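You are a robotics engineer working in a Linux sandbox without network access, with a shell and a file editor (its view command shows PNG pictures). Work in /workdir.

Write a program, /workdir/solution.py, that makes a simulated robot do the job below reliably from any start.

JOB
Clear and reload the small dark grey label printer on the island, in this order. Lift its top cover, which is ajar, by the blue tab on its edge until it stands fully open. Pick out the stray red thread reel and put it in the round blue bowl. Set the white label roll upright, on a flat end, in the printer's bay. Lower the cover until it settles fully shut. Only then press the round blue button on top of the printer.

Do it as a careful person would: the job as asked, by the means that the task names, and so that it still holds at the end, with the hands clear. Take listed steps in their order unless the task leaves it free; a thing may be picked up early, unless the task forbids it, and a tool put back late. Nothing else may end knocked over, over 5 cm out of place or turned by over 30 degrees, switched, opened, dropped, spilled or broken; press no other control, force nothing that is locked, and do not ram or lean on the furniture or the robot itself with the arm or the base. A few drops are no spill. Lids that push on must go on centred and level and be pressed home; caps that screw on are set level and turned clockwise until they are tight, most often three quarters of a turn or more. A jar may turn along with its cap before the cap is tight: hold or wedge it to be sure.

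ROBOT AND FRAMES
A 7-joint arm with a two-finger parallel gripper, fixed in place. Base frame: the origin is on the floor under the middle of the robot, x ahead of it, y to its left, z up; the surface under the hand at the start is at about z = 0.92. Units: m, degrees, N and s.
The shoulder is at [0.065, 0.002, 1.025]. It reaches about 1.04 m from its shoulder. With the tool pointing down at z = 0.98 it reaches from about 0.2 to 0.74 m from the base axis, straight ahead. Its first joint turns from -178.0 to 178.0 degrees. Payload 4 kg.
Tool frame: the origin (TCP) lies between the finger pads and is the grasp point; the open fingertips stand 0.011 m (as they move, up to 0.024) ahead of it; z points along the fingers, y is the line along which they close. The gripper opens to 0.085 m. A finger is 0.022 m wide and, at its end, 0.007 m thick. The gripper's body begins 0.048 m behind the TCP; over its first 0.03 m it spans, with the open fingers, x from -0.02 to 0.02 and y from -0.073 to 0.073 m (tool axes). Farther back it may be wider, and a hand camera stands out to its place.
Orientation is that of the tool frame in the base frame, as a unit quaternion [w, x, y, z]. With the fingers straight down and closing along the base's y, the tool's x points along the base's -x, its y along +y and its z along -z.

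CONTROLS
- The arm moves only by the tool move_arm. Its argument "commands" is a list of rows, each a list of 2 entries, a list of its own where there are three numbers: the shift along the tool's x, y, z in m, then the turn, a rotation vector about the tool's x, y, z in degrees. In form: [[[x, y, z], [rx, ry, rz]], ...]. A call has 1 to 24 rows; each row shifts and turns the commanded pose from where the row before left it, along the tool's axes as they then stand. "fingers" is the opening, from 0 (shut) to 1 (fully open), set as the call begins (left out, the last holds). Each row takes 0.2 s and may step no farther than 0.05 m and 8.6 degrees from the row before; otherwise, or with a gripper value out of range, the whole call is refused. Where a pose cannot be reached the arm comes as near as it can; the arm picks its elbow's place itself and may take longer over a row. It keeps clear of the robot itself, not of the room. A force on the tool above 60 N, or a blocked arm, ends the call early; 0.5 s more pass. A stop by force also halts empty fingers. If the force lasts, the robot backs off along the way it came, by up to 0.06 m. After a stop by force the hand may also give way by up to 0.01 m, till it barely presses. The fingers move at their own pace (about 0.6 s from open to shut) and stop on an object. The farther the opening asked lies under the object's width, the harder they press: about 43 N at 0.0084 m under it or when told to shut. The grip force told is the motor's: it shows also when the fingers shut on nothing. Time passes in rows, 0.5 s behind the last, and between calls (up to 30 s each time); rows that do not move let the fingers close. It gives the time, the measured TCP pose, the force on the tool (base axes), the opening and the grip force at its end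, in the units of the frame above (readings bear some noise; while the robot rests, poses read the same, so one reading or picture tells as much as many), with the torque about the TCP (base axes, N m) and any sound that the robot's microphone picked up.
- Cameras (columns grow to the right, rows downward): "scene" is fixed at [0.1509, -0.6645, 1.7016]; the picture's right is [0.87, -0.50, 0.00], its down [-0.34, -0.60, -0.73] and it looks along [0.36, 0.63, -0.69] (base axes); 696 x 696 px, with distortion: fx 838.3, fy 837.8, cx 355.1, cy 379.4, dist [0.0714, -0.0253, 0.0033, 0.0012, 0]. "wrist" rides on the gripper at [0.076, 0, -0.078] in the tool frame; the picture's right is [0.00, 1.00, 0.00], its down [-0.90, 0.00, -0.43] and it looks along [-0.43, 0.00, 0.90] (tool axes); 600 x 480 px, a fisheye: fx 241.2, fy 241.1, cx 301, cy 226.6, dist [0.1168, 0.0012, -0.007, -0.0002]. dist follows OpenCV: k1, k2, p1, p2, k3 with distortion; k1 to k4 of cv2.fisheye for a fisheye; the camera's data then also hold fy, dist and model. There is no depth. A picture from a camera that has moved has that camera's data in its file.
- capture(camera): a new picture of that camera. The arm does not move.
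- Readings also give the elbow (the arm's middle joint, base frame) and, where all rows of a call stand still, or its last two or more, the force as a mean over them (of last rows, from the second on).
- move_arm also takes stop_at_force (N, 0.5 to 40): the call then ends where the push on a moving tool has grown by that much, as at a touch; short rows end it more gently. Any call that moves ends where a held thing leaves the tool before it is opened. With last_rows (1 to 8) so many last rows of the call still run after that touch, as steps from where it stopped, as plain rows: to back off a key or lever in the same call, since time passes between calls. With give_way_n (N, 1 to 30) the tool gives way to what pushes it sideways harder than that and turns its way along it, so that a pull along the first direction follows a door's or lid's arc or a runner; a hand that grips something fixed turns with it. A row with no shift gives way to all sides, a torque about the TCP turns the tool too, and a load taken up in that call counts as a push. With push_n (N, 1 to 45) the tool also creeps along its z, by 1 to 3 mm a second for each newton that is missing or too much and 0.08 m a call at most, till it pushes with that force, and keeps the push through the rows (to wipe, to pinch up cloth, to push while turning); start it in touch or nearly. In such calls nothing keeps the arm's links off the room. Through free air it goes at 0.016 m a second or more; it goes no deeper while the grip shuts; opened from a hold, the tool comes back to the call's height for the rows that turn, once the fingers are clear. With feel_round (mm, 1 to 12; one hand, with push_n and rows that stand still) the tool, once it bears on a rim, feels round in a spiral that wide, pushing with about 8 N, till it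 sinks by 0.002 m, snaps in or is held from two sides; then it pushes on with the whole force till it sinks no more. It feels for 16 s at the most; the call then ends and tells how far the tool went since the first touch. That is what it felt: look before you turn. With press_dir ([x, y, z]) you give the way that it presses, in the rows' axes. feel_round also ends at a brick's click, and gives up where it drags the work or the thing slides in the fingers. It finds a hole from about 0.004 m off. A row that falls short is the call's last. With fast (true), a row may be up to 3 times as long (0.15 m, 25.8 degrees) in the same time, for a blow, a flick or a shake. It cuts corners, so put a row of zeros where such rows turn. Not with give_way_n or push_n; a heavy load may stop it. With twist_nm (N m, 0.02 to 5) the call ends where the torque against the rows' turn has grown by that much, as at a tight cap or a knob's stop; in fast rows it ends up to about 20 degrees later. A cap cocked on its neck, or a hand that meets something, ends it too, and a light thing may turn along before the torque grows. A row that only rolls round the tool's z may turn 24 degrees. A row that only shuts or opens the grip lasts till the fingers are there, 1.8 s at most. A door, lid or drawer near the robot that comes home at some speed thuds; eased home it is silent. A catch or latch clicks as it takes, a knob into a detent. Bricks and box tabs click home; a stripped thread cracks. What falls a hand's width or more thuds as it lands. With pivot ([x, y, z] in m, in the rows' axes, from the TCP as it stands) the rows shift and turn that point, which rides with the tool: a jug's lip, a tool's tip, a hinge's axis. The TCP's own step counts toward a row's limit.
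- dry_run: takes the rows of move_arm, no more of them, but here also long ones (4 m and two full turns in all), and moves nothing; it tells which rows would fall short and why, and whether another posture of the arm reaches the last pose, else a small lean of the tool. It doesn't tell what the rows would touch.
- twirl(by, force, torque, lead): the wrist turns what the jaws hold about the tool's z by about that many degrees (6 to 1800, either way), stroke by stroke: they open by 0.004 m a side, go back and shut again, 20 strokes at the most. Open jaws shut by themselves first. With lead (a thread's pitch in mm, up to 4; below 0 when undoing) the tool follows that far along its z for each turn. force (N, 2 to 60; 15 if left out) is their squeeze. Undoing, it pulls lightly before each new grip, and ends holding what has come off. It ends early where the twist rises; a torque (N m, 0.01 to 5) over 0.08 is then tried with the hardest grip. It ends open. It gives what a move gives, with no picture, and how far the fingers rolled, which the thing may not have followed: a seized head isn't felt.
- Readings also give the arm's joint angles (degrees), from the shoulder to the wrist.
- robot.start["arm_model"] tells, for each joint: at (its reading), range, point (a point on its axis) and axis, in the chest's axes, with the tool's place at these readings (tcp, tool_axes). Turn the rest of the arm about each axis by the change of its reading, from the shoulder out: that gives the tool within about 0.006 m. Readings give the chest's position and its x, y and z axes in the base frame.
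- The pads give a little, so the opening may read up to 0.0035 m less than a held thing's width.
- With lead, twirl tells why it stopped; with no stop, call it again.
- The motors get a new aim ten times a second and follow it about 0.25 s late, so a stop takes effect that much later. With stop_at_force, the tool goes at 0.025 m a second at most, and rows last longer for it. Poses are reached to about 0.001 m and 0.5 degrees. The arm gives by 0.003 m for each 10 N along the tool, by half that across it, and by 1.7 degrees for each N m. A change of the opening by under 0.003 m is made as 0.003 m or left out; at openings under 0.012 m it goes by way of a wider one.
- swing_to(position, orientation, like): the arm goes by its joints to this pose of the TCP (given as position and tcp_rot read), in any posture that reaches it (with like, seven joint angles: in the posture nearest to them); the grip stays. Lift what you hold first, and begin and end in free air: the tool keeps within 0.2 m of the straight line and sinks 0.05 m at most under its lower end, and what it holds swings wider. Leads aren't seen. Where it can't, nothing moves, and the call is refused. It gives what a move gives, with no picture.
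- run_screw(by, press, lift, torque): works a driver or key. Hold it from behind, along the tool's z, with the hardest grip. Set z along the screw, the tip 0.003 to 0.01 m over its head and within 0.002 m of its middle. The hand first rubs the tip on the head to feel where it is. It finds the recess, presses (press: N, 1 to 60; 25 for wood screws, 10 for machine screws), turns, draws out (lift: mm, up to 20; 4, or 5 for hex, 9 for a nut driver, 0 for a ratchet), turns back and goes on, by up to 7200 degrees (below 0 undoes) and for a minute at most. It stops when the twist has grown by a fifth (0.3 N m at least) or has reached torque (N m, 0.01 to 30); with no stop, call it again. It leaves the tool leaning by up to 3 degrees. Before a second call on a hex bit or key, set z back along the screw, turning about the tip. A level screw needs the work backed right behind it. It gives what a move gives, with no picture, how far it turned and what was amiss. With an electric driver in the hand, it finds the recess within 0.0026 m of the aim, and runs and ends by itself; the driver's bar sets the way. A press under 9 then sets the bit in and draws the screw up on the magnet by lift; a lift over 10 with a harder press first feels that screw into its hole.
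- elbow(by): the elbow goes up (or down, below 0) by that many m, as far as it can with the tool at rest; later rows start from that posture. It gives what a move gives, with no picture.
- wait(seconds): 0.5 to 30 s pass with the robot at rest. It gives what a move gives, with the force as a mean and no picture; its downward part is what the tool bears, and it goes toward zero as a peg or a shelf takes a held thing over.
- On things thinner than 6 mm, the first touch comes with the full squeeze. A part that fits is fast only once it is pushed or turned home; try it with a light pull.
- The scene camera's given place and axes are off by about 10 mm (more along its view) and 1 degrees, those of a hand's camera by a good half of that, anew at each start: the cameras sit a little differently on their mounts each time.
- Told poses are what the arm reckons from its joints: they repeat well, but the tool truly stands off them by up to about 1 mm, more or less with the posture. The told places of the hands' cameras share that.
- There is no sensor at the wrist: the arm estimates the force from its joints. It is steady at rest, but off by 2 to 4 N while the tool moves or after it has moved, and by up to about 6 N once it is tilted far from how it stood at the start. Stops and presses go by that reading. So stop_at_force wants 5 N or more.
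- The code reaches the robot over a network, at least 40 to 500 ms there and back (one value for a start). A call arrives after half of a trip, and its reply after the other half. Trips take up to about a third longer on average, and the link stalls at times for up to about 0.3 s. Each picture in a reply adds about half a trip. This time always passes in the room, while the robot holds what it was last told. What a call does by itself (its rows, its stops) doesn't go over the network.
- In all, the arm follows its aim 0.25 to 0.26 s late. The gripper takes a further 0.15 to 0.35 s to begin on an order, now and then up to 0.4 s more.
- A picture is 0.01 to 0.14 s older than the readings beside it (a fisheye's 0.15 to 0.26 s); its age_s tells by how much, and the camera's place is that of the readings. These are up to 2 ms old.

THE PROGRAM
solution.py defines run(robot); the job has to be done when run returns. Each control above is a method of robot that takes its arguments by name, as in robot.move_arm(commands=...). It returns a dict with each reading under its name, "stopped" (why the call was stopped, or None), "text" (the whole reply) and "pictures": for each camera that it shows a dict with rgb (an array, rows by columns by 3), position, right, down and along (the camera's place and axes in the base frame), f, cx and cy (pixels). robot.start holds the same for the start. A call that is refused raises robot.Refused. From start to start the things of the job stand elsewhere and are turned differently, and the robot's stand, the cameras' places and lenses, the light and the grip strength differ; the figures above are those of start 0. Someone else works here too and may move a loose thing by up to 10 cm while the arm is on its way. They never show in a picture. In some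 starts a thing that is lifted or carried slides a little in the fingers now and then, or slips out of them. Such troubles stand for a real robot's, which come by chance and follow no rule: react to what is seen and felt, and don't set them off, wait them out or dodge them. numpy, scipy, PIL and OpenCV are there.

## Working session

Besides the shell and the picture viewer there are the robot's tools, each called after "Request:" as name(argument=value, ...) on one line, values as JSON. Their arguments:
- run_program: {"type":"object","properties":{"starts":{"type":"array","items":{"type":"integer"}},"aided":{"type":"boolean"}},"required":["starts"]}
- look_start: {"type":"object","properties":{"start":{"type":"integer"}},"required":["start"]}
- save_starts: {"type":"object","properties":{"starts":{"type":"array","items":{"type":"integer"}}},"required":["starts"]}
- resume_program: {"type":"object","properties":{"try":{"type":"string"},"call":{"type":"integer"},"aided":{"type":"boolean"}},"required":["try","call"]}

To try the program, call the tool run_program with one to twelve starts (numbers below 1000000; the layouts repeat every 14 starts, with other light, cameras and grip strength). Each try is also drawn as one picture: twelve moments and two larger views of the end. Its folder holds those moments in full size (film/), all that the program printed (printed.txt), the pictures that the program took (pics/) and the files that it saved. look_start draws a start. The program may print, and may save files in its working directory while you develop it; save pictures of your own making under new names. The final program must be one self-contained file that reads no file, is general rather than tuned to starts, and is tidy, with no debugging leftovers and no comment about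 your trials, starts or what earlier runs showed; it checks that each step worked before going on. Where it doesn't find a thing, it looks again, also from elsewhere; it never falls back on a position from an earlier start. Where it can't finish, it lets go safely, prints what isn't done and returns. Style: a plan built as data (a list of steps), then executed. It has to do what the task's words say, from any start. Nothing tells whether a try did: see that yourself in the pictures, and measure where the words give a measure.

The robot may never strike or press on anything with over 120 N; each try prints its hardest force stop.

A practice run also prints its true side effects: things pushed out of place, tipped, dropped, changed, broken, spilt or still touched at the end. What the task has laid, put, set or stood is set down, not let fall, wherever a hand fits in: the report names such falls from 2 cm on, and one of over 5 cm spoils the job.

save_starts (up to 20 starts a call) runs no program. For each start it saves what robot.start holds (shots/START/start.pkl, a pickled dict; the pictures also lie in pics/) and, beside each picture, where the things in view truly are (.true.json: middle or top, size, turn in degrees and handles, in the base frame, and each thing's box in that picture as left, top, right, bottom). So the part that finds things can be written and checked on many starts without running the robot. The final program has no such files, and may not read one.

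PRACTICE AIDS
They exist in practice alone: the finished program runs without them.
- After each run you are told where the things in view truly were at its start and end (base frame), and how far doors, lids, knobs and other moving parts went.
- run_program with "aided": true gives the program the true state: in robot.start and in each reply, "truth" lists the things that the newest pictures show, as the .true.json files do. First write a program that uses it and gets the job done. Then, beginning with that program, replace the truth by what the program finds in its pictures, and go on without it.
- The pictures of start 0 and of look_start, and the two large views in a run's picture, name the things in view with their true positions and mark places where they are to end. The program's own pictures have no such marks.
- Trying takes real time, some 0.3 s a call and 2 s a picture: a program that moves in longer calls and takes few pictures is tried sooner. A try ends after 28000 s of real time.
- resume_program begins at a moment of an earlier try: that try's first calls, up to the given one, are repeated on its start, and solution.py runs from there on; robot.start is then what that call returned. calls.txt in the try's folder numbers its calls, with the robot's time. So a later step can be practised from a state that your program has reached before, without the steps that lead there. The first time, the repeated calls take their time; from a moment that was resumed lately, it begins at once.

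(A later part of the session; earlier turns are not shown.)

Request:
run_program(starts=[200,201,202,203,204,205,206,207,208,209])

```text
start 200: the program ran to its end; ended at 203 s after 128 calls; force stops 0; side effects: none; picture: runs/024_start200/film.png
truly, at the start (base frame, m): printer lid middle [0.612, 0.04, 1.001], turned to 25.0 degrees (shut 0.0, open 110.0); red thread reel middle [0.607, 0.04, 0.952], turned 0.0 degrees; dessert coupe middle [0.449, -0.296, 0.948], turned 90.0 degrees; label roll middle [0.376, -0.438, 0.94], turned 86.0 degrees; printer roll bay top [0.607, 0.04, 0.932], turned -90.0 degrees; print button middle [0.544, 0.01, 0.984], slid to -0.0 (shut 0.0, open 0.003); ejector knob middle [0.6, -0.106, 0.978], turned to 0.0 degrees (shut 0.0, open 360.0); label printer middle [0.54, 0.04, 0.95], turned -90.0 degrees; ice maker module middle [0.6, -0.22, 0.945], turned 90.0 degrees; right module screw middle [0.63, -0.272, 0.977], turned to -0.0 degrees (shut 0.0, open 1080.0); module cover middle [0.604, -0.305, 0.972], turned to -0.0 degrees (shut 0.0, open 120.0); left module screw middle [0.63, -0.338, 0.977], turned to -0.0 degrees (shut 0.0, open 1080.0)
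truly, at the end (base frame, m): printer lid middle [0.608, 0.04, 0.983], turned to -0.0 degrees (shut 0.0, open 110.0); red thread reel middle [0.45, -0.297, 0.946], turned -48.0 degrees; dessert coupe middle [0.449, -0.296, 0.948], turned 90.0 degrees; print button middle [0.544, 0.01, 0.984], slid to -0.0 (shut 0.0, open 0.003); label printer middle [0.54, 0.04, 0.95], turned -90.0 degrees; ejector knob middle [0.6, -0.106, 0.978], turned to 0.0 degrees (shut 0.0, open 360.0); label printer cord middle [0.711, 0.135, 0.928]; label printer plug middle [0.778, 0.17, 0.99], turned -90.0 degrees; new water filter middle [0.82, 0.04, 1.005], turned 0.0 degrees; new water filter middle [0.82, -0.03, 1.005], turned 0.0 degrees; battery charger middle [0.6, 0.27, 0.94], turned -90.0 degrees; new water filter middle [0.82, -0.1, 1.005], turned 0.0 degrees; battery charger plug middle [0.778, 0.275, 0.99], turned -90.0 degrees; steel polish cap middle [0.82, -0.2, 1.142], turned -90.0 degrees; ice maker module middle [0.6, -0.22, 0.945], turned 90.0 degrees; battery charger cord middle [0.727, 0.279, 0.93]
truly, parts that move: printer lid turns from 0 (shut) to 110 (open) degrees: 25 at the start, -0 to 110 on the way, -0 at the end; print button slides from 0 (shut) to 3 (open) mm: -0 at the start, -0 to 2.2 on the way, -0 at the end; ejector knob turns from 0 (shut) to 360 (open) degrees: 0 at the start, 0 to 0 on the way, 0 at the end; right module screw turns from 0 (shut) to 1080 (open) degrees: -0 at the start, -0 to -0 on the way, -0 at the end; module cover turns from 0 (shut) to 120 (open) degrees: -0 at the start, -0 to -0 on the way, -0 at the end; left module screw turns from 0 (shut) to 1080 (open) degrees: -0 at the start, -0 to -0 on the way, -0 at the end;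 top island storage drawer slides from 0 (shut) to 455 (open) mm: 0 at the start, 0 to 0 on the way, 0 at the end

start 201: the program ran to its end; ended at 326 s after 196 calls; force stops 0; side effects: none; picture: runs/024_start201/film.png
truly, at the start (base frame, m): printer lid middle [0.612, 0.14, 1.001], turned to 25.0 degrees (shut 0.0, open 110.0); red thread reel middle [0.607, 0.14, 0.952], turned 0.0 degrees; dessert coupe middle [0.6, -0.32, 0.948], turned 0.0 degrees; label roll middle [0.481, -0.348, 0.94], turned 176.0 degrees; print button middle [0.544, 0.11, 0.984], slid to -0.0 (shut 0.0, open 0.003); label printer middle [0.54, 0.14, 0.95], turned -90.0 degrees; ejector knob middle [0.6, -0.006, 0.978], turned to 0.0 degrees (shut 0.0, open 360.0); battery charger middle [0.6, 0.37, 0.94], turned -90.0 degrees; label printer cord middle [0.711, 0.235, 0.928]; label printer plug middle [0.778, 0.27, 0.99], turned -90.0 degrees; spare battery middle [0.515, 0.5, 0.941], turned 0.0 degrees; new water filter middle [0.82, 0.14, 1.005], turned 0.0 degrees; ice maker module middle [0.6, -0.12, 0.945], turned 90.0 degrees; battery charger plug middle [0.778, 0.375, 0.99], turned -90.0 degrees; battery charger cord middle [0.727, 0.379, 0.93]; top island storage drawer middle [0.441, 0.188, 0.735], slid to 0.0 (shut 0.0, open 0.455)
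truly, at the end (base frame, m): printer lid middle [0.605, 0.138, 0.983], turned to -0.0 degrees (shut 0.0, open 110.0); red thread reel middle [0.598, -0.32, 0.946], turned -48.0 degrees; dessert coupe middle [0.6, -0.32, 0.948], turned 0.0 degrees; print button middle [0.541, 0.109, 0.984], slid to -0.0 (shut 0.0, open 0.003); label printer middle [0.537, 0.139, 0.95], turned -90.0 degrees; ejector knob middle [0.6, -0.006, 0.978], turned to 0.0 degrees (shut 0.0, open 360.0); label printer cord middle [0.71, 0.233, 0.928]; label printer plug middle [0.778, 0.27, 0.99], turned -90.0 degrees; new water filter middle [0.82, 0.14, 1.005], turned 0.0 degrees; new water filter middle [0.82, 0.07, 1.005], turned 0.0 degrees; battery charger middle [0.6, 0.37, 0.94], turned -90.0 degrees; new water filter middle [0.82, 0.0, 1.005], turned 0.0 degrees; battery charger plug middle [0.778, 0.375, 0.99], turned -90.0 degrees; ice maker module middle [0.6, -0.12, 0.945], turned 90.0 degrees; steel polish cap middle [0.82, -0.1, 1.142], turned -90.0 degrees; right module screw middle [0.63, -0.172, 0.977], turned to -0.0 degrees (shut 0.0, open 1080.0)
truly, parts that move: printer lid turns from 0 (shut) to 110 (open) degrees: 25 at the start, -0 to 110 on the way, -0 at the end; print button slides from 0 (shut) to 3 (open) mm: -0 at the start, -0 to 1.9 on the way, -0 at the end; ejector knob turns from 0 (shut) to 360 (open) degrees: 0 at the start, 0 to 0 on the way, 0 at the end; top island storage drawer slides from 0 (shut) to 455 (open) mm: 0 at the start, 0 to 0 on the way, 0 at the end; right module screw turns from 0 (shut) to 1080 (open) degrees: -0 at the start, -0 to -0 on the way, -0 at the end; module cover turns from 0 (shut) to 120 (open) degrees: -0 at the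 start, -0 to -0 on the way, -0 at the end; left module screw turns from 0 (shut) to 1080 (open) degrees: -0 at the start, -0 to -0 on the way, -0 at the end
Trying to put the reel in the bowl: the reel doesn't show where it was.
Trying to put the reel in the bowl: the reel had to be drawn away from the bay's wall first.

start 202: the program ran to its end; ended at 284 s after 173 calls; force stops 0; side effects: none; picture: runs/024_start202/film.png
truly, at the start (base frame, m): printer lid middle [0.562, 0.14, 1.001], turned to 25.0 degrees (shut 0.0, open 110.0); red thread reel middle [0.557, 0.14, 0.952], turned 0.0 degrees; dessert coupe middle [0.499, -0.326, 0.948], turned 90.0 degrees; label roll middle [0.25, -0.097, 0.94], turned 75.0 degrees; printer roll bay top [0.557, 0.14, 0.932], turned -90.0 degrees; print button middle [0.494, 0.11, 0.984], slid to -0.0 (shut 0.0, open 0.003); module cover middle [0.554, -0.205, 0.972], turned to -0.0 degrees (shut 0.0, open 120.0); ejector knob middle [0.55, -0.006, 0.978], turned to 0.0 degrees (shut 0.0, open 360.0); ice maker module middle [0.55, -0.12, 0.945], turned 90.0 degrees; left module screw middle [0.58, -0.238, 0.977], turned to -0.0 degrees (shut 0.0, open 1080.0); label printer middle [0.49, 0.14, 0.95], turned -90.0 degrees; spare flare nut middle [0.342, -0.435, 0.932], turned -10.0 degrees; spare flare nut middle [0.311, -0.435, 0.932], turned 1.0 degrees; steel polish cap middle [0.77, -0.1, 1.142], turned -90.0 degrees; spare flare nut middle [0.279, -0.435, 0.932], turned -14.0 degrees; wire nut middle [0.463, -0.431, 0.937], turned -12.0 degrees
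truly, at the end (base frame, m): printer lid middle [0.559, 0.14, 0.983], turned to -0.0 degrees (shut 0.0, open 110.0); red thread reel middle [0.499, -0.326, 0.946], turned -65.0 degrees; dessert coupe middle [0.499, -0.326, 0.948], turned 91.0 degrees; print button middle [0.494, 0.11, 0.984], slid to -0.0 (shut 0.0, open 0.003); label printer middle [0.49, 0.14, 0.95], turned -90.0 degrees; ejector knob middle [0.55, -0.006, 0.978], turned to 0.0 degrees (shut 0.0, open 360.0); label printer cord middle [0.661, 0.235, 0.928]; label printer plug middle [0.728, 0.27, 0.99], turned -90.0 degrees; new water filter middle [0.77, 0.14, 1.005], turned 0.0 degrees; new water filter middle [0.77, 0.07, 1.005], turned 0.0 degrees; battery charger middle [0.55, 0.37, 0.94], turned -90.0 degrees; new water filter middle [0.77, 0.0, 1.005], turned 0.0 degrees; battery charger plug middle [0.728, 0.375, 0.99], turned -90.0 degrees; steel polish cap middle [0.77, -0.1, 1.142], turned -90.0 degrees; ice maker module middle [0.55, -0.12, 0.945], turned 90.0 degrees; battery charger cord middle [0.677, 0.379, 0.93]
truly, parts that move: printer lid turns from 0 (shut) to 110 (open) degrees: 25 at the start, -0 to 110 on the way, -0 at the end; print button slides from 0 (shut) to 3 (open) mm: -0 at the start, -0 to 2.7 on the way, -0 at the end; module cover turns from 0 (shut) to 120 (open) degrees: -0 at the start, -0 to -0 on the way, -0 at the end; ejector knob turns from 0 (shut) to 360 (open) degrees: 0 at the start, 0 to 0 on the way, 0 at the end; left module screw turns from 0 (shut) to 1080 (open) degrees: -0 at the start, -0 to -0 on the way, -0 at the end; right module screw turns from 0 (shut) to 1080 (open) degrees: -0 at the start, -0 to -0 on the way, -0 at the end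; top island storage drawer slides from 0 (shut) to 455 (open) mm: 0 at the start, 0 to 0 on the way, 0 at the end
Trying to stand the roll in the bay: the roll slipped out of the fingers.
Trying to stand the roll in the bay: the roll slipped out of the fingers.

start 203: the program ran to its end; ended at 249 s after 130 calls; force stops 0; side effects: none; picture: runs/024_start203/film.png
truly, at the start (base frame, m): printer lid middle [0.562, 0.09, 1.001], turned to 25.0 degrees (shut 0.0, open 110.0); red thread reel middle [0.557, 0.09, 0.952], turned 0.0 degrees; dessert coupe middle [0.399, -0.334, 0.948], turned -1.0 degrees; label roll middle [0.236, -0.125, 0.94], turned 152.0 degrees; print button middle [0.494, 0.06, 0.984], slid to -0.0 (shut 0.0, open 0.003); spare battery middle [0.465, 0.45, 0.941], turned 0.0 degrees; label printer middle [0.49, 0.09, 0.95], turned -90.0 degrees; battery charger middle [0.55, 0.32, 0.94], turned -90.0 degrees
truly, at the end (base frame, m): printer lid middle [0.559, 0.09, 0.983], turned to -0.0 degrees (shut 0.0, open 110.0); red thread reel middle [0.399, -0.334, 0.946], turned -59.0 degrees; dessert coupe middle [0.399, -0.334, 0.948], turned -1.0 degrees; print button middle [0.494, 0.06, 0.984], slid to -0.0 (shut 0.0, open 0.003); label printer middle [0.49, 0.09, 0.95], turned -90.0 degrees; ejector knob middle [0.55, -0.056, 0.978], turned to 0.0 degrees (shut 0.0, open 360.0); label printer cord middle [0.661, 0.185, 0.928]; label printer plug middle [0.728, 0.22, 0.99], turned -90.0 degrees; new water filter middle [0.77, 0.09, 1.005], turned 0.0 degrees; new water filter middle [0.77, 0.02, 1.005], turned 0.0 degrees; battery charger middle [0.55, 0.32, 0.94], turned -90.0 degrees; new water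 filter middle [0.77, -0.05, 1.005], turned 0.0 degrees; battery charger plug middle [0.728, 0.325, 0.99], turned -90.0 degrees; steel polish cap middle [0.77, -0.15, 1.142], turned -90.0 degrees; ice maker module middle [0.55, -0.17, 0.945], turned 90.0 degrees; battery charger cord middle [0.677, 0.329, 0.93]
truly, parts that move: printer lid turns from 0 (shut) to 110 (open) degrees: 25 at the start, -0 to 110 on the way, -0 at the end; print button slides from 0 (shut) to 3 (open) mm: -0 at the start, -0 to 1.9 on the way, -0 at the end; ejector knob turns from 0 (shut) to 360 (open) degrees: 0 at the start, 0 to 0 on the way, 0 at the end; right module screw turns from 0 (shut) to 1080 (open) degrees: -0 at the start, -0 to -0 on the way, -0 at the end; module cover turns from 0 (shut) to 120 (open) degrees: -0 at the start, -0 to -0 on the way, -0 at the end; left module screw turns from 0 (shut) to 1080 (open) degrees: -0 at the start, -0 to -0 on the way, -0 at the end

start 204: the program ran to its end; ended at 212 s after 129 calls; force stops 0; side effects: none; picture: runs/024_start204/film.png
truly, at the start (base frame, m): printer lid middle [0.612, 0.04, 1.001], turned to 25.0 degrees (shut 0.0, open 110.0); red thread reel middle [0.607, 0.04, 0.952], turned 0.0 degrees; dessert coupe middle [0.6, -0.42, 0.948], turned 0.0 degrees; label roll middle [0.494, -0.305, 0.94], turned -163.0 degrees; print button middle [0.544, 0.01, 0.984], slid to -0.0 (shut 0.0, open 0.003); label printer middle [0.54, 0.04, 0.95], turned -90.0 degrees; battery charger middle [0.6, 0.27, 0.94], turned -90.0 degrees; spare battery middle [0.515, 0.4, 0.941], turned 0.0 degrees
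truly, at the end (base frame, m): printer lid middle [0.608, 0.04, 0.983], turned to -0.0 degrees (shut 0.0, open 110.0); red thread reel middle [0.598, -0.421, 0.946], turned -50.0 degrees; dessert coupe middle [0.6, -0.42, 0.948], turned 0.0 degrees; print button middle [0.544, 0.01, 0.984], slid to -0.0 (shut 0.0, open 0.003); label printer middle [0.54, 0.04, 0.95], turned -90.0 degrees; ejector knob middle [0.6, -0.106, 0.978], turned to 0.0 degrees (shut 0.0, open 360.0); label printer cord middle [0.711, 0.135, 0.928]; label printer plug middle [0.778, 0.17, 0.99], turned -90.0 degrees; new water filter middle [0.82, 0.04, 1.005], turned 0.0 degrees; new water filter middle [0.82, -0.03, 1.005], turned 0.0 degrees; battery charger middle [0.6, 0.27, 0.94], turned -90.0 degrees; new water filter middle [0.82, -0.1, 1.005], turned 0.0 degrees; battery charger plug middle [0.778, 0.275, 0.99], turned -90.0 degrees; steel polish cap middle [0.82, -0.2, 1.142], turned -90.0 degrees; ice maker module middle [0.6, -0.22, 0.945], turned 90.0 degrees; battery charger cord middle [0.727, 0.279, 0.93]
truly, parts that move: printer lid turns from 0 (shut) to 110 (open) degrees: 25 at the start, -0 to 110 on the way, -0 at the end; print button slides from 0 (shut) to 3 (open) mm: -0 at the start, -0 to 2.4 on the way, -0 at the end; ejector knob turns from 0 (shut) to 360 (open) degrees: 0 at the start, 0 to 0 on the way, 0 at the end; right module screw turns from 0 (shut) to 1080 (open) degrees: -0 at the start, -0 to -0 on the way, -0 at the end; module cover turns from 0 (shut) to 120 (open) degrees: -0 at the start, -0 to -0 on the way, -0 at the end; left module screw turns from 0 (shut) to 1080 (open) degrees: -0 at the start, -0 to -0 on the way, -0 at the end

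start 205: the program ran to its end; ended at 234 s after 145 calls; force stops 0; side effects: none; picture: runs/024_start205/film.png
truly, at the start (base frame, m): printer lid middle [0.562, 0.14, 1.001], turned to 25.0 degrees (shut 0.0, open 110.0); red thread reel middle [0.557, 0.14, 0.952], turned 0.0 degrees; dessert coupe middle [0.514, -0.342, 0.948], turned -87.0 degrees; label roll middle [0.189, -0.397, 0.94], turned 49.0 degrees; print button middle [0.494, 0.11, 0.984], slid to -0.0 (shut 0.0, open 0.003); battery charger middle [0.55, 0.37, 0.94], turned -90.0 degrees; label printer middle [0.49, 0.14, 0.95], turned -90.0 degrees; spare battery middle [0.465, 0.5, 0.941], turned 0.0 degrees; label printer cord middle [0.661, 0.235, 0.928]; label printer plug middle [0.728, 0.27, 0.99], turned -90.0 degrees; ejector knob middle [0.55, -0.006, 0.978], turned to 0.0 degrees (shut 0.0, open 360.0); battery charger cord middle [0.677, 0.379, 0.93]; battery charger plug middle [0.728, 0.375, 0.99], turned -90.0 degrees
truly, at the end (base frame, m): printer lid middle [0.559, 0.14, 0.983], turned to -0.0 degrees (shut 0.0, open 110.0); red thread reel middle [0.514, -0.344, 0.946], turned -60.0 degrees; dessert coupe middle [0.514, -0.342, 0.948], turned -87.0 degrees; print button middle [0.494, 0.11, 0.984], slid to -0.0 (shut 0.0, open 0.003); label printer middle [0.49, 0.14, 0.95], turned -90.0 degrees; ejector knob middle [0.55, -0.006, 0.978], turned to 0.0 degrees (shut 0.0, open 360.0); label printer cord middle [0.661, 0.235, 0.928]; label printer plug middle [0.728, 0.27, 0.99], turned -90.0 degrees; new water filter middle [0.77, 0.14, 1.005], turned 0.0 degrees; new water filter middle [0.77, 0.07, 1.005], turned 0.0 degrees; battery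 charger middle [0.55, 0.37, 0.94], turned -90.0 degrees; new water filter middle [0.77, 0.0, 1.005], turned 0.0 degrees; battery charger plug middle [0.728, 0.375, 0.99], turned -90.0 degrees; steel polish cap middle [0.77, -0.1, 1.142], turned -90.0 degrees; ice maker module middle [0.55, -0.12, 0.945], turned 90.0 degrees; battery charger cord middle [0.677, 0.379, 0.93]
truly, parts that move: printer lid turns from 0 (shut) to 110 (open) degrees: 25 at the start, -0 to 110 on the way, -0 at the end; print button slides from 0 (shut) to 3 (open) mm: -0 at the start, -0 to 2.7 on the way, -0 at the end; ejector knob turns from 0 (shut) to 360 (open) degrees: 0 at the start, 0 to 0 on the way, 0 at the end; right module screw turns from 0 (shut) to 1080 (open) degrees: -0 at the start, -0 to -0 on the way, -0 at the end; module cover turns from 0 (shut) to 120 (open) degrees: -0 at the start, -0 to -0 on the way, -0 at the end; left module screw turns from 0 (shut) to 1080 (open) degrees: -0 at the start, -0 to -0 on the way, -0 at the end
Trying to stand the roll in the bay: the roll doesn't show where it was.

start 206: the program ran to its end; ended at 229 s after 149 calls; force stops 0; side effects: none; picture: runs/024_start206/film.png
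truly, at the start (base frame, m): printer lid middle [0.612, 0.14, 1.001], turned to 25.0 degrees (shut 0.0, open 110.0); red thread reel middle [0.607, 0.14, 0.952], turned 0.0 degrees; dessert coupe middle [0.6, -0.32, 0.948], turned 0.0 degrees; label roll middle [0.256, -0.274, 0.94], turned -179.0 degrees; print button middle [0.544, 0.11, 0.984], slid to -0.0 (shut 0.0, open 0.003); module cover middle [0.604, -0.205, 0.972], turned to -0.0 degrees (shut 0.0, open 120.0); left module screw middle [0.63, -0.238, 0.977], turned to -0.0 degrees (shut 0.0, open 1080.0); right module screw middle [0.63, -0.172, 0.977], turned to -0.0 degrees (shut 0.0, open 1080.0); spare flare nut middle [0.392, -0.435, 0.932], turned -10.0 degrees; spare flare nut middle [0.361, -0.435, 0.932], turned 1.0 degrees; ice maker module middle [0.6, -0.12, 0.945], turned 90.0 degrees; spare flare nut middle [0.329, -0.435, 0.932], turned -14.0 degrees; wire nut middle [0.513, -0.431, 0.937], turned -12.0 degrees; spare flare nut middle [0.391, -0.465, 0.932], turned 4.0 degrees; wire nut middle [0.534, -0.431, 0.937], turned 5.0 degrees; spare flare nut middle [0.361, -0.466, 0.932], turned -8.0 degrees
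truly, at the end (base frame, m): printer lid middle [0.608, 0.14, 0.983], turned to -0.0 degrees (shut 0.0, open 110.0); red thread reel middle [0.601, -0.322, 0.946], turned -53.0 degrees; dessert coupe middle [0.6, -0.32, 0.948], turned 0.0 degrees; print button middle [0.544, 0.11, 0.984], slid to -0.0 (shut 0.0, open 0.003); label printer middle [0.54, 0.14, 0.95], turned -90.0 degrees; ejector knob middle [0.6, -0.006, 0.978], turned to 0.0 degrees (shut 0.0, open 360.0); label printer cord middle [0.711, 0.235, 0.928]; label printer plug middle [0.778, 0.27, 0.99], turned -90.0 degrees; new water filter middle [0.82, 0.14, 1.005], turned 0.0 degrees; new water filter middle [0.82, 0.07, 1.005], turned 0.0 degrees; battery charger middle [0.6, 0.37, 0.94], turned -90.0 degrees; new water filter middle [0.82, 0.0, 1.005], turned 0.0 degrees; battery charger plug middle [0.778, 0.375, 0.99], turned -90.0 degrees; steel polish cap middle [0.82, -0.1, 1.142], turned -90.0 degrees; ice maker module middle [0.6, -0.12, 0.945], turned 90.0 degrees; right module screw middle [0.63, -0.172, 0.977], turned to -0.0 degrees (shut 0.0, open 1080.0)
truly, parts that move: printer lid turns from 0 (shut) to 110 (open) degrees: 25 at the start, -0 to 110 on the way, -0 at the end; print button slides from 0 (shut) to 3 (open) mm: -0 at the start, -0 to 1.9 on the way, -0 at the end; module cover turns from 0 (shut) to 120 (open) degrees: -0 at the start, -0 to -0 on the way, -0 at the end; left module screw turns from 0 (shut) to 1080 (open) degrees: -0 at the start, -0 to -0 on the way, -0 at the end; right module screw turns from 0 (shut) to 1080 (open) degrees: -0 at the start, -0 to -0 on the way, -0 at the end; ejector knob turns from 0 (shut) to 360 (open) degrees: 0 at the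 start, 0 to 0 on the way, 0 at the end
Trying to stand the roll in the bay: the roll doesn't show where it was.

start 207: the program ran to its end; ended at 299 s after 192 calls; force stops 0; side effects: none; picture: runs/024_start207/film.png
truly, at the start (base frame, m): printer lid middle [0.562, 0.09, 1.001], turned to 25.0 degrees (shut 0.0, open 110.0); red thread reel middle [0.557, 0.09, 0.952], turned 0.0 degrees; dessert coupe middle [0.512, -0.381, 0.948], turned -5.0 degrees; label roll middle [0.433, -0.273, 0.94], turned -142.0 degrees; printer roll bay top [0.557, 0.09, 0.932], turned -90.0 degrees; print button middle [0.494, 0.06, 0.984], slid to -0.0 (shut 0.0, open 0.003); module cover middle [0.554, -0.255, 0.972], turned to -0.0 degrees (shut 0.0, open 120.0); right module screw middle [0.58, -0.222, 0.977], turned to -0.0 degrees (shut 0.0, open 1080.0); ejector knob middle [0.55, -0.056, 0.978], turned to 0.0 degrees (shut 0.0, open 360.0); left module screw middle [0.58, -0.288, 0.977], turned to -0.0 degrees (shut 0.0, open 1080.0); ice maker module middle [0.55, -0.17, 0.945], turned 90.0 degrees; spare flare nut middle [0.311, -0.485, 0.932], turned 1.0 degrees; spare flare nut middle [0.342, -0.485, 0.932], turned -10.0 degrees; spare flare nut middle [0.279, -0.485, 0.932], turned -14.0 degrees; wire nut middle [0.463, -0.481, 0.937], turned -12.0 degrees
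truly, at the end (base frame, m): printer lid middle [0.554, 0.088, 0.983], turned to -0.0 degrees (shut 0.0, open 110.0); red thread reel middle [0.511, -0.382, 0.946], turned -47.0 degrees; dessert coupe middle [0.512, -0.381, 0.948], turned -4.0 degrees; print button middle [0.49, 0.058, 0.984], slid to -0.0 (shut 0.0, open 0.003); label printer middle [0.486, 0.088, 0.95], turned -90.0 degrees; ejector knob middle [0.55, -0.056, 0.978], turned to 0.0 degrees (shut 0.0, open 360.0); label printer cord middle [0.659, 0.183, 0.929]; label printer plug middle [0.728, 0.22, 0.99], turned -90.0 degrees; new water filter middle [0.77, 0.09, 1.005], turned 0.0 degrees; new water filter middle [0.77, 0.02, 1.005], turned 0.0 degrees; battery charger middle [0.55, 0.32, 0.94], turned -90.0 degrees; new water filter middle [0.77, -0.05, 1.005], turned 0.0 degrees; ice maker module middle [0.55, -0.17, 0.945], turned 90.0 degrees; battery charger plug middle [0.728, 0.325, 0.99], turned -90.0 degrees; steel polish cap middle [0.77, -0.15, 1.142], turned -90.0 degrees; right module screw middle [0.58, -0.222, 0.977], turned to -0.0 degrees (shut 0.0, open 1080.0)
truly, parts that move: printer lid turns from 0 (shut) to 110 (open) degrees: 25 at the start, -0 to 110 on the way, -0 at the end; print button slides from 0 (shut) to 3 (open) mm: -0 at the start, -0 to 2.4 on the way, -0 at the end; module cover turns from 0 (shut) to 120 (open) degrees: -0 at the start, -0 to -0 on the way, -0 at the end; right module screw turns from 0 (shut) to 1080 (open) degrees: -0 at the start, -0 to -0 on the way, -0 at the end; ejector knob turns from 0 (shut) to 360 (open) degrees: 0 at the start, 0 to 0 on the way, 0 at the end; left module screw turns from 0 (shut) to 1080 (open) degrees: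 -0 at the start, -0 to -0 on the way, -0 at the end
Trying to put the reel in the bowl: the reel doesn't show where it was.
Trying to put the reel in the bowl: the reel had to be drawn away from the bay's wall first.

start 208: the program ran to its end; ended at 209 s after 132 calls; force stops 0; side effects: none; picture: runs/024_start208/film.png
truly, at the start (base frame, m): printer lid middle [0.562, 0.09, 1.001], turned to 25.0 degrees (shut 0.0, open 110.0); red thread reel middle [0.557, 0.09, 0.952], turned 0.0 degrees; dessert coupe middle [0.55, -0.37, 0.948], turned 0.0 degrees; label roll middle [0.373, -0.115, 0.94], turned -119.0 degrees; printer roll bay top [0.557, 0.09, 0.932], turned -90.0 degrees; print button middle [0.494, 0.06, 0.984], slid to -0.0 (shut 0.0, open 0.003); ejector knob middle [0.55, -0.056, 0.978], turned to 0.0 degrees (shut 0.0, open 360.0); label printer middle [0.49, 0.09, 0.95], turned -90.0 degrees; ice maker module middle [0.55, -0.17, 0.945], turned 90.0 degrees; right module screw middle [0.58, -0.222, 0.977], turned to -0.0 degrees (shut 0.0, open 1080.0); module cover middle [0.554, -0.255, 0.972], turned to -0.0 degrees (shut 0.0, open 120.0); left module screw middle [0.58, -0.288, 0.977], turned to -0.0 degrees (shut 0.0, open 1080.0); steel polish cap middle [0.77, -0.15, 1.142], turned -90.0 degrees; label printer cord middle [0.661, 0.185, 0.928]; new water filter middle [0.77, 0.02, 1.005], turned 0.0 degrees; new water filter middle [0.77, -0.05, 1.005], turned 0.0 degrees
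truly, at the end (base frame, m): printer lid middle [0.559, 0.09, 0.983], turned to -0.0 degrees (shut 0.0, open 110.0); red thread reel middle [0.549, -0.369, 0.946], turned -52.0 degrees; dessert coupe middle [0.55, -0.37, 0.948], turned 0.0 degrees; print button middle [0.495, 0.06, 0.984], slid to -0.0 (shut 0.0, open 0.003); label printer middle [0.491, 0.09, 0.95], turned -90.0 degrees; ejector knob middle [0.55, -0.056, 0.978], turned to 0.0 degrees (shut 0.0, open 360.0); label printer cord middle [0.661, 0.185, 0.928]; label printer plug middle [0.728, 0.22, 0.99], turned -90.0 degrees; new water filter middle [0.77, 0.09, 1.005], turned 0.0 degrees; new water filter middle [0.77, 0.02, 1.005], turned 0.0 degrees; battery charger middle [0.55, 0.32, 0.94], turned -90.0 degrees; new water filter middle [0.77, -0.05, 1.005], turned 0.0 degrees; battery charger plug middle [0.728, 0.325, 0.99], turned -90.0 degrees; steel polish cap middle [0.77, -0.15, 1.142], turned -90.0 degrees; ice maker module middle [0.55, -0.17, 0.945], turned 90.0 degrees; battery charger cord middle [0.677, 0.329, 0.93]
truly, parts that move: printer lid turns from 0 (shut) to 110 (open) degrees: 25 at the start, -0 to 110 on the way, -0 at the end; print button slides from 0 (shut) to 3 (open) mm: -0 at the start, -0 to 2 on the way, -0 at the end; ejector knob turns from 0 (shut) to 360 (open) degrees: 0 at the start, 0 to 0 on the way, 0 at the end; right module screw turns from 0 (shut) to 1080 (open) degrees: -0 at the start, -0 to -0 on the way, -0 at the end; module cover turns from 0 (shut) to 120 (open) degrees: -0 at the start, -0 to -0 on the way, -0 at the end; left module screw turns from 0 (shut) to 1080 (open) degrees: -0 at the start, -0 to -0 on the way, -0 at the end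; top island storage drawer slides from 0 (shut) to 455 (open) mm: 0 at the start, 0 to 0 on the way, 0 at the end

start 209: the program ran to its end; ended at 295 s after 194 calls; force stops 0; side effects: none; picture: runs/024_start209/film.png
truly, at the start (base frame, m): printer lid middle [0.612, 0.04, 1.001], turned to 25.0 degrees (shut 0.0, open 110.0); red thread reel middle [0.607, 0.04, 0.952], turned 0.0 degrees; dessert coupe middle [0.6, -0.42, 0.948], turned 0.0 degrees; label roll middle [0.311, -0.219, 0.94], turned -138.0 degrees; print button middle [0.544, 0.01, 0.984], slid to -0.0 (shut 0.0, open 0.003); label printer middle [0.54, 0.04, 0.95], turned -90.0 degrees; ejector knob middle [0.6, -0.106, 0.978], turned to 0.0 degrees (shut 0.0, open 360.0); battery charger middle [0.6, 0.27, 0.94], turned -90.0 degrees; spare battery middle [0.515, 0.4, 0.941], turned 0.0 degrees; label printer cord middle [0.711, 0.135, 0.928]
truly, at the end (base frame, m): printer lid middle [0.607, 0.041, 0.983], turned to -0.0 degrees (shut 0.0, open 110.0); red thread reel middle [0.6, -0.419, 0.946], turned -51.0 degrees; dessert coupe middle [0.6, -0.42, 0.948], turned 0.0 degrees; print button middle [0.543, 0.011, 0.984], slid to -0.0 (shut 0.0, open 0.003); label printer middle [0.539, 0.041, 0.95], turned -90.0 degrees; ejector knob middle [0.6, -0.106, 0.978], turned to 0.0 degrees (shut 0.0, open 360.0); label printer cord middle [0.71, 0.136, 0.928]; label printer plug middle [0.778, 0.17, 0.99], turned -90.0 degrees; new water filter middle [0.82, 0.04, 1.005], turned 0.0 degrees; new water filter middle [0.82, -0.03, 1.005], turned 0.0 degrees; battery charger middle [0.6, 0.27, 0.94], turned -90.0 degrees; new water filter middle [0.82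, -0.1, 1.005], turned 0.0 degrees; battery charger plug middle [0.778, 0.275, 0.99], turned -90.0 degrees; ice maker module middle [0.6, -0.22, 0.945], turned 90.0 degrees; steel polish cap middle [0.82, -0.2, 1.142], turned -90.0 degrees; battery charger cord middle [0.727, 0.279, 0.93]
truly, parts that move: printer lid turns from 0 (shut) to 110 (open) degrees: 25 at the start, -0 to 110 on the way, -0 at the end; print button slides from 0 (shut) to 3 (open) mm: -0 at the start, -0 to 1.8 on the way, -0 at the end; ejector knob turns from 0 (shut) to 360 (open) degrees: 0 at the start, 0 to 0 on the way, 0 at the end; right module screw turns from 0 (shut) to 1080 (open) degrees: -0 at the start, -0 to -0 on the way, -0 at the end; module cover turns from 0 (shut) to 120 (open) degrees: -0 at the start, -0 to -0 on the way, -0 at the end; left module screw turns from 0 (shut) to 1080 (open) degrees: -0 at the start, -0 to -0 on the way, -0 at the end
Trying to put the reel in the bowl: the reel doesn't show where it was.
Trying to put the reel in the bowl: the reel had to be drawn away from the bay's wall first.
```

```bash
cd /workdir; cmp solution.py my/final_v1.py && echo same; wc -l solution.py; ls runs | tail -15; ls runs/024_start200 runs/024_start200/pics runs/024_start200/film; cat runs/024_start200/printed.txt
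```

```text
same
1197 solution.py
022_start112
023_start120
023_start121
023_start122
023_start123
024_start200
024_start201
024_start202
024_start203
024_start204
024_start205
024_start206
024_start207
024_start208
024_start209
runs/024_start200:
calls.txt
film
film.png
pics
printed.txt
solution.py

runs/024_start200/film:
00_0s.png
01_25s.png
02_44s.png
03_56s.png
04_75s.png
05_87s.png
06_105s.png
07_117s.png
08_141s.png
09_158s.png
10_188s.png
11_203s.png

runs/024_start200/pics:
000_scene.json
000_scene.png
000_wrist.json
000_wrist.png
005_wrist.json
005_wrist.png
008_wrist.json
008_wrist.png
012_wrist.json
012_wrist.png
015_wrist.json
015_wrist.png
019_wrist.json
019_wrist.png
022_wrist.json
022_wrist.png
034_wrist.json
034_wrist.png
039_wrist.json
039_wrist.png
042_wrist.json
042_wrist.png
046_wrist.json
046_wrist.png
050_wrist.json
050_wrist.png
055_wrist.json
055_wrist.png
065_wrist.json
065_wrist.png
074_wrist.json
074_wrist.png
077_wrist.json
077_wrist.png
081_wrist.json
081_wrist.png
084_wrist.json
084_wrist.png
090_wrist.json
090_wrist.png
101_wrist.json
101_wrist.png
109_wrist.json
109_wrist.png
113_wrist.json
113_wrist.png
118_wrist.json
118_wrist.png
124_wrist.json
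124_wrist.png
131_wrist.json
131_wrist.png
136_wrist.json
136_wrist.png
142_wrist.json
142_wrist.png
146_wrist.json
146_wrist.png
152_wrist.json
152_wrist.png
```

```bash
cd /workdir; sed -n 1,420p solution.py
```

```text
"""Clears and reloads the label printer, finding everything with the hand camera.

The job is the list PLAN at the end of this file. Each step has an action and a check, and is
tried afresh when the check fails or something moves, slips or is in the way.
"""

from collections import namedtuple
from itertools import chain, product

import cv2
import numpy as np
from scipy.optimize import least_squares
from scipy.spatial.transform import Rotation


# ---------------------------------------------------------------- the arm

DOWN = np.diag([-1.0, 1.0, -1.0])    # fingers down, hand camera on the robot's side
UP = np.array([0.0, 0.0, 1.0])
FULL_GAP = 0.085
WRIST_BEHIND_TCP = 0.31
WRIST_REACH = 0.715                  # from the shoulder, with the elbow still a little bent
MOST_TWIST = 172.0                   # the last joint cannot pass through 180 degrees
CAMERA_INWARD = 165.0                # the twist that puts the hand camera on the robot's side


class Trouble(Exception):
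    """A step did not go as planned; it may be tried again."""


def turn(axis, degrees):
    return Rotation.from_rotvec(np.radians(degrees) * np.asarray(axis, float)).as_matrix()


def wrap(degrees):
    return (degrees + 180.0) % 360.0 - 180.0


def heading(vector):
    return np.degrees(np.arctan2(vector[1], vector[0]))


def level(degrees):
    """The level unit vector with this heading."""
    return turn(UP, degrees)[:, 0]


def at_height(point, z):
    return np.array([point[0], point[1], z])


def apart(a, b):
    """The distance between two points as seen from above."""
    return float(np.hypot(a[0] - b[0], a[1] - b[1]))


def tip_length(gap):
    """How far the fingertips stand ahead of the TCP: they swing forward as they close."""
    return np.sqrt(0.0575 ** 2 - (gap / 2 - 0.0057) ** 2) - 0.033


def hand_outline(gap):
    """Corners of the slim part of the fingers, and of the hand behind it, from between the fingertips."""
    def mirrored(*corners):
        return np.array([(sx * x, sy * y, -back) for x, y, back in corners for sx in (-1, 1) for sy in (-1, 1)])

    pad, camera = gap / 2, [(0.1, -0.025, -0.09), (0.1, 0.025, -0.09)]
    return (mirrored((0.011, pad + 0.007, 0.0), (0.007, pad + 0.014, 0.006), (0.007, pad + 0.014, 0.026)),
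            np.vstack([mirrored((0.018, pad + 0.031, 0.044), (0.02, 0.07, 0.09), (0.04, 0.02, 0.1)), camera]))


class Hand:
    """Turns poses in the base frame into the relative rows that the arm takes."""

    def __init__(self, robot):
        self.robot = robot
        self.reply = robot.start
        self.shoulder = np.array(self.reply["chest position"]) + self.reply["arm_model"]["point"][1]
        self.sounds = []
        self.p, self.R = self.measured()

    def measured(self):
        return (np.array(self.reply["position"], float),
                Rotation.from_quat(np.roll(self.reply["tcp_rot"], -1)).as_matrix())

    @property
    def gap(self):
        return self.reply["finger_gap"]

    def bearing(self, p):
        return heading(p - self.shoulder)

    def twist(self, p, yaw):
        """About where the last joint stands when the tool at p has this yaw."""
        return wrap(yaw - self.bearing(p) + 180.0)

    def twisted(self, p, twist=CAMERA_INWARD):
        """Fingers down at p, with the last joint at about this angle."""
        return turn(UP, twist + self.bearing(p) - 180.0) @ DOWN

    def facing(self, p, yaw):
        """Fingers down at p, as near to this yaw as the wrist allows."""
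        return self.twisted(p, np.clip(self.twist(p, yaw), -MOST_TWIST, MOST_TWIST))

    def within_reach(self, p, R):
        """R, with the fingers leaning outward as far as it takes to reach p."""
        axis = np.cross(level(self.bearing(p)), UP)
        for lean in range(0, 50):
            leaning = turn(axis, lean) @ R
            if np.linalg.norm(p - WRIST_BEHIND_TCP * leaning[:, 2] - self.shoulder) < WRIST_REACH:
                break
        return leaning

    def split(self, p, R):
        """An attitude as twist and lean (a rotation vector), which can be blended safely."""
        axis = np.cross(-UP, R[:, 2])
        lean = axis / max(np.linalg.norm(axis), 1e-9) * np.arccos(np.clip(-R[2, 2], -1, 1))
        upright = Rotation.from_rotvec(-lean).as_matrix() @ R
        return self.twist(p, heading(-upright[:, 0])), lean

    def follow(self, poses, step=0.04, **options):
        """Goes through the poses on straight lines. Returns why it stopped early, or None."""
        rows, p, R = [], self.p, self.R
        for goal, attitude in poses:
            spin = Rotation.from_matrix(R.T @ attitude).as_rotvec()
            n = int(max(np.linalg.norm(goal - p) / step, np.degrees(np.linalg.norm(spin)) / 8.0)) + 1
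            shift = (goal - p) / n
            for _ in range(n):
                row = [(R.T @ shift).tolist(), np.degrees(spin / n).tolist()]
                p, R = p + shift, R @ Rotation.from_rotvec(spin / n).as_matrix()
                rows.append((row, p, R))
        for first in range(0, len(rows), 24):
            batch = rows[first:first + 24]
            try:
                self.take(self.robot.move_arm(commands=[row for row, _, _ in batch], **options))
            except self.robot.Refused as refusal:
                return f"the move was refused ({refusal})"
            _, self.p, self.R = batch[-1]
            p, R = self.measured()
            off = np.linalg.norm(p - self.p)
            skew = np.degrees(Rotation.from_matrix(R.T @ self.R).magnitude())
            stop = self.reply["stopped"]
            if stop or np.linalg.norm(self.reply["force"]) < 4.0:    # else the arm is sprung off its aim
                self.p, self.R = p, R
                if stop or off > 0.008 or skew > 2.5:
                    return stop or "the arm fell short"
        return None

    def take(self, reply):
        self.reply = reply
        self.sounds += [line for line in reply["text"].splitlines() if line.startswith("heard")]

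    def move(self, p, R=None, **options):
        return self.follow([(np.asarray(p, float), self.R if R is None else R)], **options)

    def fly(self, p, R, step=0.035, **options):
        """Crosses free air to p without winding the wrist past its limit or overstretching."""
        (twist0, lean0), (twist1, lean1) = self.split(self.p, self.R), self.split(p, R)
        n = int(max(np.linalg.norm(p - self.p) / step, abs(twist1 - twist0) / 7.0,
                    np.degrees(np.linalg.norm(lean1 - lean0)) / 6.0)) + 1
        poses = []
        for share in np.linspace(0, 1, n + 1)[1:]:
            q = self.p + share * (p - self.p)
            room = min(0.25, apart(p, self.shoulder) + 1 - share, apart(self.p, self.shoulder) + share)
            q = q + level(self.bearing(q)) * max(0.0, room - apart(q, self.shoulder))
            yaw = twist0 + share * (twist1 - twist0) + self.bearing(q) - 180.0
            lean = Rotation.from_rotvec(lean0 + share * (lean1 - lean0)).as_matrix()
            poses.append((q, self.within_reach(q, lean @ turn(UP, yaw) @ DOWN)))
        return self.follow(poses, step=0.049, **options)

    def set_gap(self, gap):
        still = [[[0.0, 0.0, 0.0], [0.0, 0.0, 0.0]]]
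        self.take(self.robot.move_arm(commands=still * 3, fingers=min(1.0, gap / FULL_GAP)))

    def swing(self, p):
        """Takes up a plain elbow-up posture at p, whatever the posture before."""
        R, bearing = self.twisted(p), self.bearing(p)
        quaternion = np.roll(Rotation.from_matrix(R).as_quat(), 1)
        try:
            self.take(self.robot.swing_to(position=p.tolist(), orientation=quaternion.tolist(),
                                          like=[bearing - 15, 8, -20, 72, 3, 100, CAMERA_INWARD]))
            self.p, self.R = self.measured()
        except self.robot.Refused:
            self.fly(p, R)


# ---------------------------------------------------------------- seeing

COUNTER = 0.92
COUNTER_TINT = np.array([1.05, 1.0, 0.875])
SIDES = np.array([level(angle)[:2] for angle in range(0, 360, 15)]).T


def circle(centre, axis, radius, n=32):
    axis = axis / np.linalg.norm(axis)
    u = np.cross(axis, np.eye(3)[np.argmin(np.abs(axis))])
    u /= np.linalg.norm(u)
    angles = np.linspace(0, 2 * np.pi, n, endpoint=False)[:, None]
    return centre + radius * (np.cos(angles) * u + np.sin(angles) * np.cross(axis, u))


def cylinder(centre, axis, radius, length):
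    return np.vstack([circle(centre + end * length / 2 * axis, axis, radius) for end in (-1, 1)])


def extent(pixels):
    """How far an outline reaches in each of 24 directions; convex shapes are compared by this."""
    return (pixels @ SIDES).max(axis=0)


def rms(values):
    return float(np.sqrt(np.mean(np.square(values))))


def balanced(rgb):
    """The picture without its colour cast, judged by the beige counter that fills most of it."""
    lit = rgb[(rgb[..., 1] > 90) & (rgb.max(axis=-1) < 250)]
    gains = COUNTER_TINT / np.median(lit / lit[:, 1:2], axis=0) if len(lit) else 1.0
    return np.ascontiguousarray(np.clip(rgb * np.clip(gains, 0.8, 1.25), 0, 255), np.uint8)


def disc(width):
    return cv2.getStructuringElement(cv2.MORPH_ELLIPSE, (width, width))


class Blob:
    """A patch of one colour in a picture."""

    def __init__(self, outline):
        self.outline, self.is_core = cv2.convexHull(outline.astype(np.float32))[:, 0].astype(float), False
        self.filled = cv2.contourArea(outline.astype(np.float32)) / cv2.contourArea(self.outline.astype(np.float32))
        self.extent = extent(self.outline)
        self.middle = 2 * SIDES @ self.extent / SIDES.shape[1]
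        widths = self.extent + np.roll(self.extent, SIDES.shape[1] // 2)
        self.length, self.width = widths.max(), widths.min()

    def spokes(self):
        return self.outline[np.argmax(self.outline @ SIDES, axis=0)] - self.middle


class View:
    """A picture of the fisheye hand camera. mount corrects the camera's told place and axes."""

    def __init__(self, picture, mount):
        self.picture, self.mount = picture, mount
        self.rgb = balanced(np.asarray(picture["rgb"], np.float32))
        self.hsv = cv2.cvtColor(cv2.GaussianBlur(self.rgb, (0, 0), 0.7), cv2.COLOR_RGB2HSV)
        self.focal = np.array([picture["f"], picture["fy"]])
        self.middle = np.array([picture["cx"], picture["cy"]])

    def pose(self):
        axes = np.array([self.picture[name] for name in ("right", "down", "along")]).T
        return (self.picture["position"] + axes @ self.mount[:3],
                axes @ Rotation.from_rotvec(self.mount[3:]).as_matrix())

    def bend(self, angle):
        return angle * np.polyval([*self.picture["dist"][::-1], 1.0], angle ** 2)

    def project(self, points):
        eye, axes = self.pose()
        q = (points - eye) @ axes
        aside = np.maximum(np.hypot(q[..., 0], q[..., 1]), 1e-9)
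        scale = self.bend(np.minimum(np.arctan2(aside, q[..., 2]), 1.5)) / aside
        return q[..., :2] * scale[..., None] * self.focal + self.middle

    def on_level(self, pixel, z):
        """The point at height z that this pixel shows."""
        eye, axes = self.pose()
        flat = (pixel - self.middle) / self.focal
        bent, angles = max(np.linalg.norm(flat), 1e-9), np.linspace(0, 1.5, 300)
        angle = np.interp(bent, self.bend(angles), angles)
        ray = axes @ np.append(flat / bent * np.sin(angle), np.cos(angle))
        return eye + ray * (z - eye[2]) / min(ray[2], -1e-3)

    def pixel_size(self, point):
        return np.linalg.norm(point - self.pose()[0]) / self.focal[0]

    def sample(self, image, points):
        """The image's values where a 2-D grid of points shows."""
        return self.pick(image.astype(np.float32), self.project(points))

    @staticmethod
    def pick(image, pixels):
        return cv2.remap(image, pixels.astype(np.float32), None, cv2.INTER_LINEAR)

    def misfit(self, points, blob):
        return extent(self.project(points)) - blob.extent

    def blobs(self, strength):
        """The patches where strength is above zero, outlined to a third of a pixel."""
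        fine = cv2.resize(strength.astype(np.float32), None, fx=3, fy=3, interpolation=cv2.INTER_LINEAR)
        outlines, nesting = cv2.findContours((fine > 0).astype(np.uint8), cv2.RETR_CCOMP, cv2.CHAIN_APPROX_SIMPLE)
        return [Blob((outline[:, 0] - 1) / 3.0) for i, outline in enumerate(outlines)
                if nesting[0, i, 3] < 0 and cv2.contourArea(outline) > 9 * 12]

    def channels(self):
        return np.moveaxis(self.rgb.astype(np.float32), -1, 0)

    def cyan_blobs(self):
        red, green, blue = self.channels()
        strength = np.minimum(blue - 1.35 * red - 22, green - 0.5 * (red + blue) + 4)
        return self.blobs(cv2.morphologyEx(strength, cv2.MORPH_CLOSE, disc(5)))    # over the lettering

    def red_blobs(self):
        red, green, blue = self.channels()
        return self.blobs(np.minimum(red - 1.5 * green - 6, 0.13 * red + 4 - np.abs(green - blue)))

    def warmth(self):
        """The smoothed picture, and how much redder than blue it is."""
        rgb = cv2.GaussianBlur(self.rgb.astype(np.float32), (0, 0), 0.6)
        return rgb, (rgb[..., 0] - rgb[..., 2]) / (rgb[..., 0] + rgb[..., 2] + 20)

    def white_blobs(self):
        """Solid white patches with crisp edges, which the glare on the counter lacks."""
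        (rgb, warmth), patches = self.warmth(), []
        for limit in (0.06, 0.04, 0.02):
            white = np.minimum(np.minimum(limit - warmth, warmth + 0.09), (rgb[..., 1] - 125) / 500)
            for blob in self.blobs(cv2.morphologyEx(white, cv2.MORPH_OPEN, disc(5))):
                if blob.filled < 0.9 or any(np.all(blob.middle @ SIDES < patch.extent) for patch in patches):
                    continue
                spokes = blob.spokes()
                step = 2.0 * spokes / np.linalg.norm(spokes, axis=1, keepdims=True)
                inner, outer = (self.pick(rgb, blob.middle + (spokes + side * step)[None])[0] for side in (-1, 1))
                if np.percentile(inner[:, 2] - outer[:, 2], 25) > 18:
                    patches.append(blob)
        return patches

    def core_blobs(self):
        """Tan patches with even white all round them: the card core in one end of the roll."""
        rgb, warmth = self.warmth()
        above_rim = warmth - cv2.morphologyEx(warmth, cv2.MORPH_OPEN, disc(45))
        cores = []
        for blob in self.blobs(above_rim - np.maximum(0.05, 0.5 * cv2.dilate(above_rim, disc(5)))):
            if blob.length > 60:
                continue
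            core, rim = (self.pick(rgb, blob.middle + share * blob.spokes()[None])[0] + 1 for share in (0.4, 1.85))
            white = np.median(rim, axis=0)
            red, green, blue = np.median(core, axis=0) / white
            tan = 0.65 < red < 1.02 and 0.78 < green / red < 0.97 and 0.5 < blue / red < 0.83
            even = np.ptp(rim[:, 2] / rim[:, 0]) < 0.12 and np.abs(rim[:, 2] / white[2] - 1).max() < 0.2
            if tan and even and white[1] > 70 and 0.76 < white[2] / white[0] < 1.2:
                blob.is_core = True
                cores.append(blob)
        return cores


# ---------------------------------------------------------------- the printer

ACROSS = np.array([0.0, 1.0, 0.0])
MOST_MISFIT = 1.2                               # pixels
HINGE_HEIGHT = 0.063
BUTTON = np.array([-0.106, -0.030, 0.003])      # middle of its top, in the printer's frame
BAY = np.array([-0.043, 0.0, -0.051])           # middle of its floor
BAY_HALF = np.array([0.037, 0.045])
TAB_OUT, TAB_TOP, TAB_UNDER = 0.084, 0.0055, -0.001
BUTTON_SHAPE = cylinder(BUTTON - 0.002 * UP, UP, 0.0091, 0.004)
TAB_SHAPE = np.array([[-TAB_OUT, 0.0, 0.0022] + np.array([x, y, z]) * ([0.0024, 0.0188, 0.0017] + 0.0015 * face)
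                      for x in (-1, 1) for y in (-1, 1) for z in (-1, 1) for face in np.eye(3)])


class Printer:
    """The printer's frame lies on the middle of the hinge: x to the back, y to the left, z up."""

    def __init__(self, hinge, yaw, cover):
        self.hinge, self.yaw, self.cover = np.array(hinge), yaw, cover
        self.axes = turn(UP, yaw)

    def point(self, local):
        return self.hinge + np.asarray(local) @ self.axes.T

    def on_cover(self, local, angle):
        return self.point(np.asarray(local) @ turn(ACROSS, angle).T)

    def shapes(self):
        return self.point(BUTTON_SHAPE), self.on_cover(TAB_SHAPE, self.cover)

    def has_in_bay(self, point):
        offset = (point - self.hinge) @ self.axes - BAY
        return bool(np.all(np.abs(offset[:2]) < BAY_HALF) and offset[2] < 0.05)

    def room_for(self, fingers, body):
        """The least distance of finger points from the bay's walls, and of the rest from deck and cover."""
        fingers, body = ((points - self.hinge) @ self.axes for points in (fingers, body))
        return min((BAY_HALF - np.abs(fingers - BAY)[:, :2]).min(), body[:, 2].min() + 0.003,
                   -0.006 - (body @ turn(ACROSS, self.cover) @ UP).max())

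    def sightings(self, view, within):
        """(view, part, blob) for the button (part 0) and the tab (part 1) where they are expected."""
        blobs, found = view.cyan_blobs(), []
        for part, shape in enumerate(self.shapes()):
            errors = [rms(view.misfit(shape, blob)) * view.pixel_size(shape[0]) for blob in blobs]
            if blobs and min(errors) < within:
                found.append((view, part, blobs[int(np.argmin(errors))]))
        return found

    def cover_seen(self, view):
        """The cover's angle in this view, or None if the tab doesn't show."""
        seen = np.array([blob.extent for blob in view.cyan_blobs()]).reshape(-1, SIDES.shape[1])
        fits = []
        for angle in np.arange(-4.0, 116.0, 0.25):
            tab = self.on_cover(TAB_SHAPE, angle)
            errors = np.sqrt(np.mean((seen - extent(view.project(tab))) ** 2, axis=1))
            fits.append((errors.min(initial=np.inf) * view.pixel_size(tab[0]), angle))
        error, angle = min(fits)
        return angle if error < 0.0025 else None

    def lamp_lit(self, view):
        deck = np.stack(np.meshgrid(np.arange(-0.125, -0.09, 0.001), np.arange(-0.015, 0.045, 0.001),
                                    [-0.003]), axis=-1)[:, :, 0]
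        red, green, _ = np.moveaxis(view.sample(view.rgb, self.point(deck)), -1, 0)
        return np.count_nonzero((green > red + 10) & (green > np.median(green) + 60)) > 8


def fit_printer(guess, sightings, mount=None, height=None):
    """The printer that explains the sightings best, and the error left in pixels.

    With mount given, the camera's seat on the hand is fitted as well, in place; with height, the hinge keeps it."""
    def posed(x):
        return Printer(at_height(x / 1000, height or x[2] / 1000), x[3], x[4])
```

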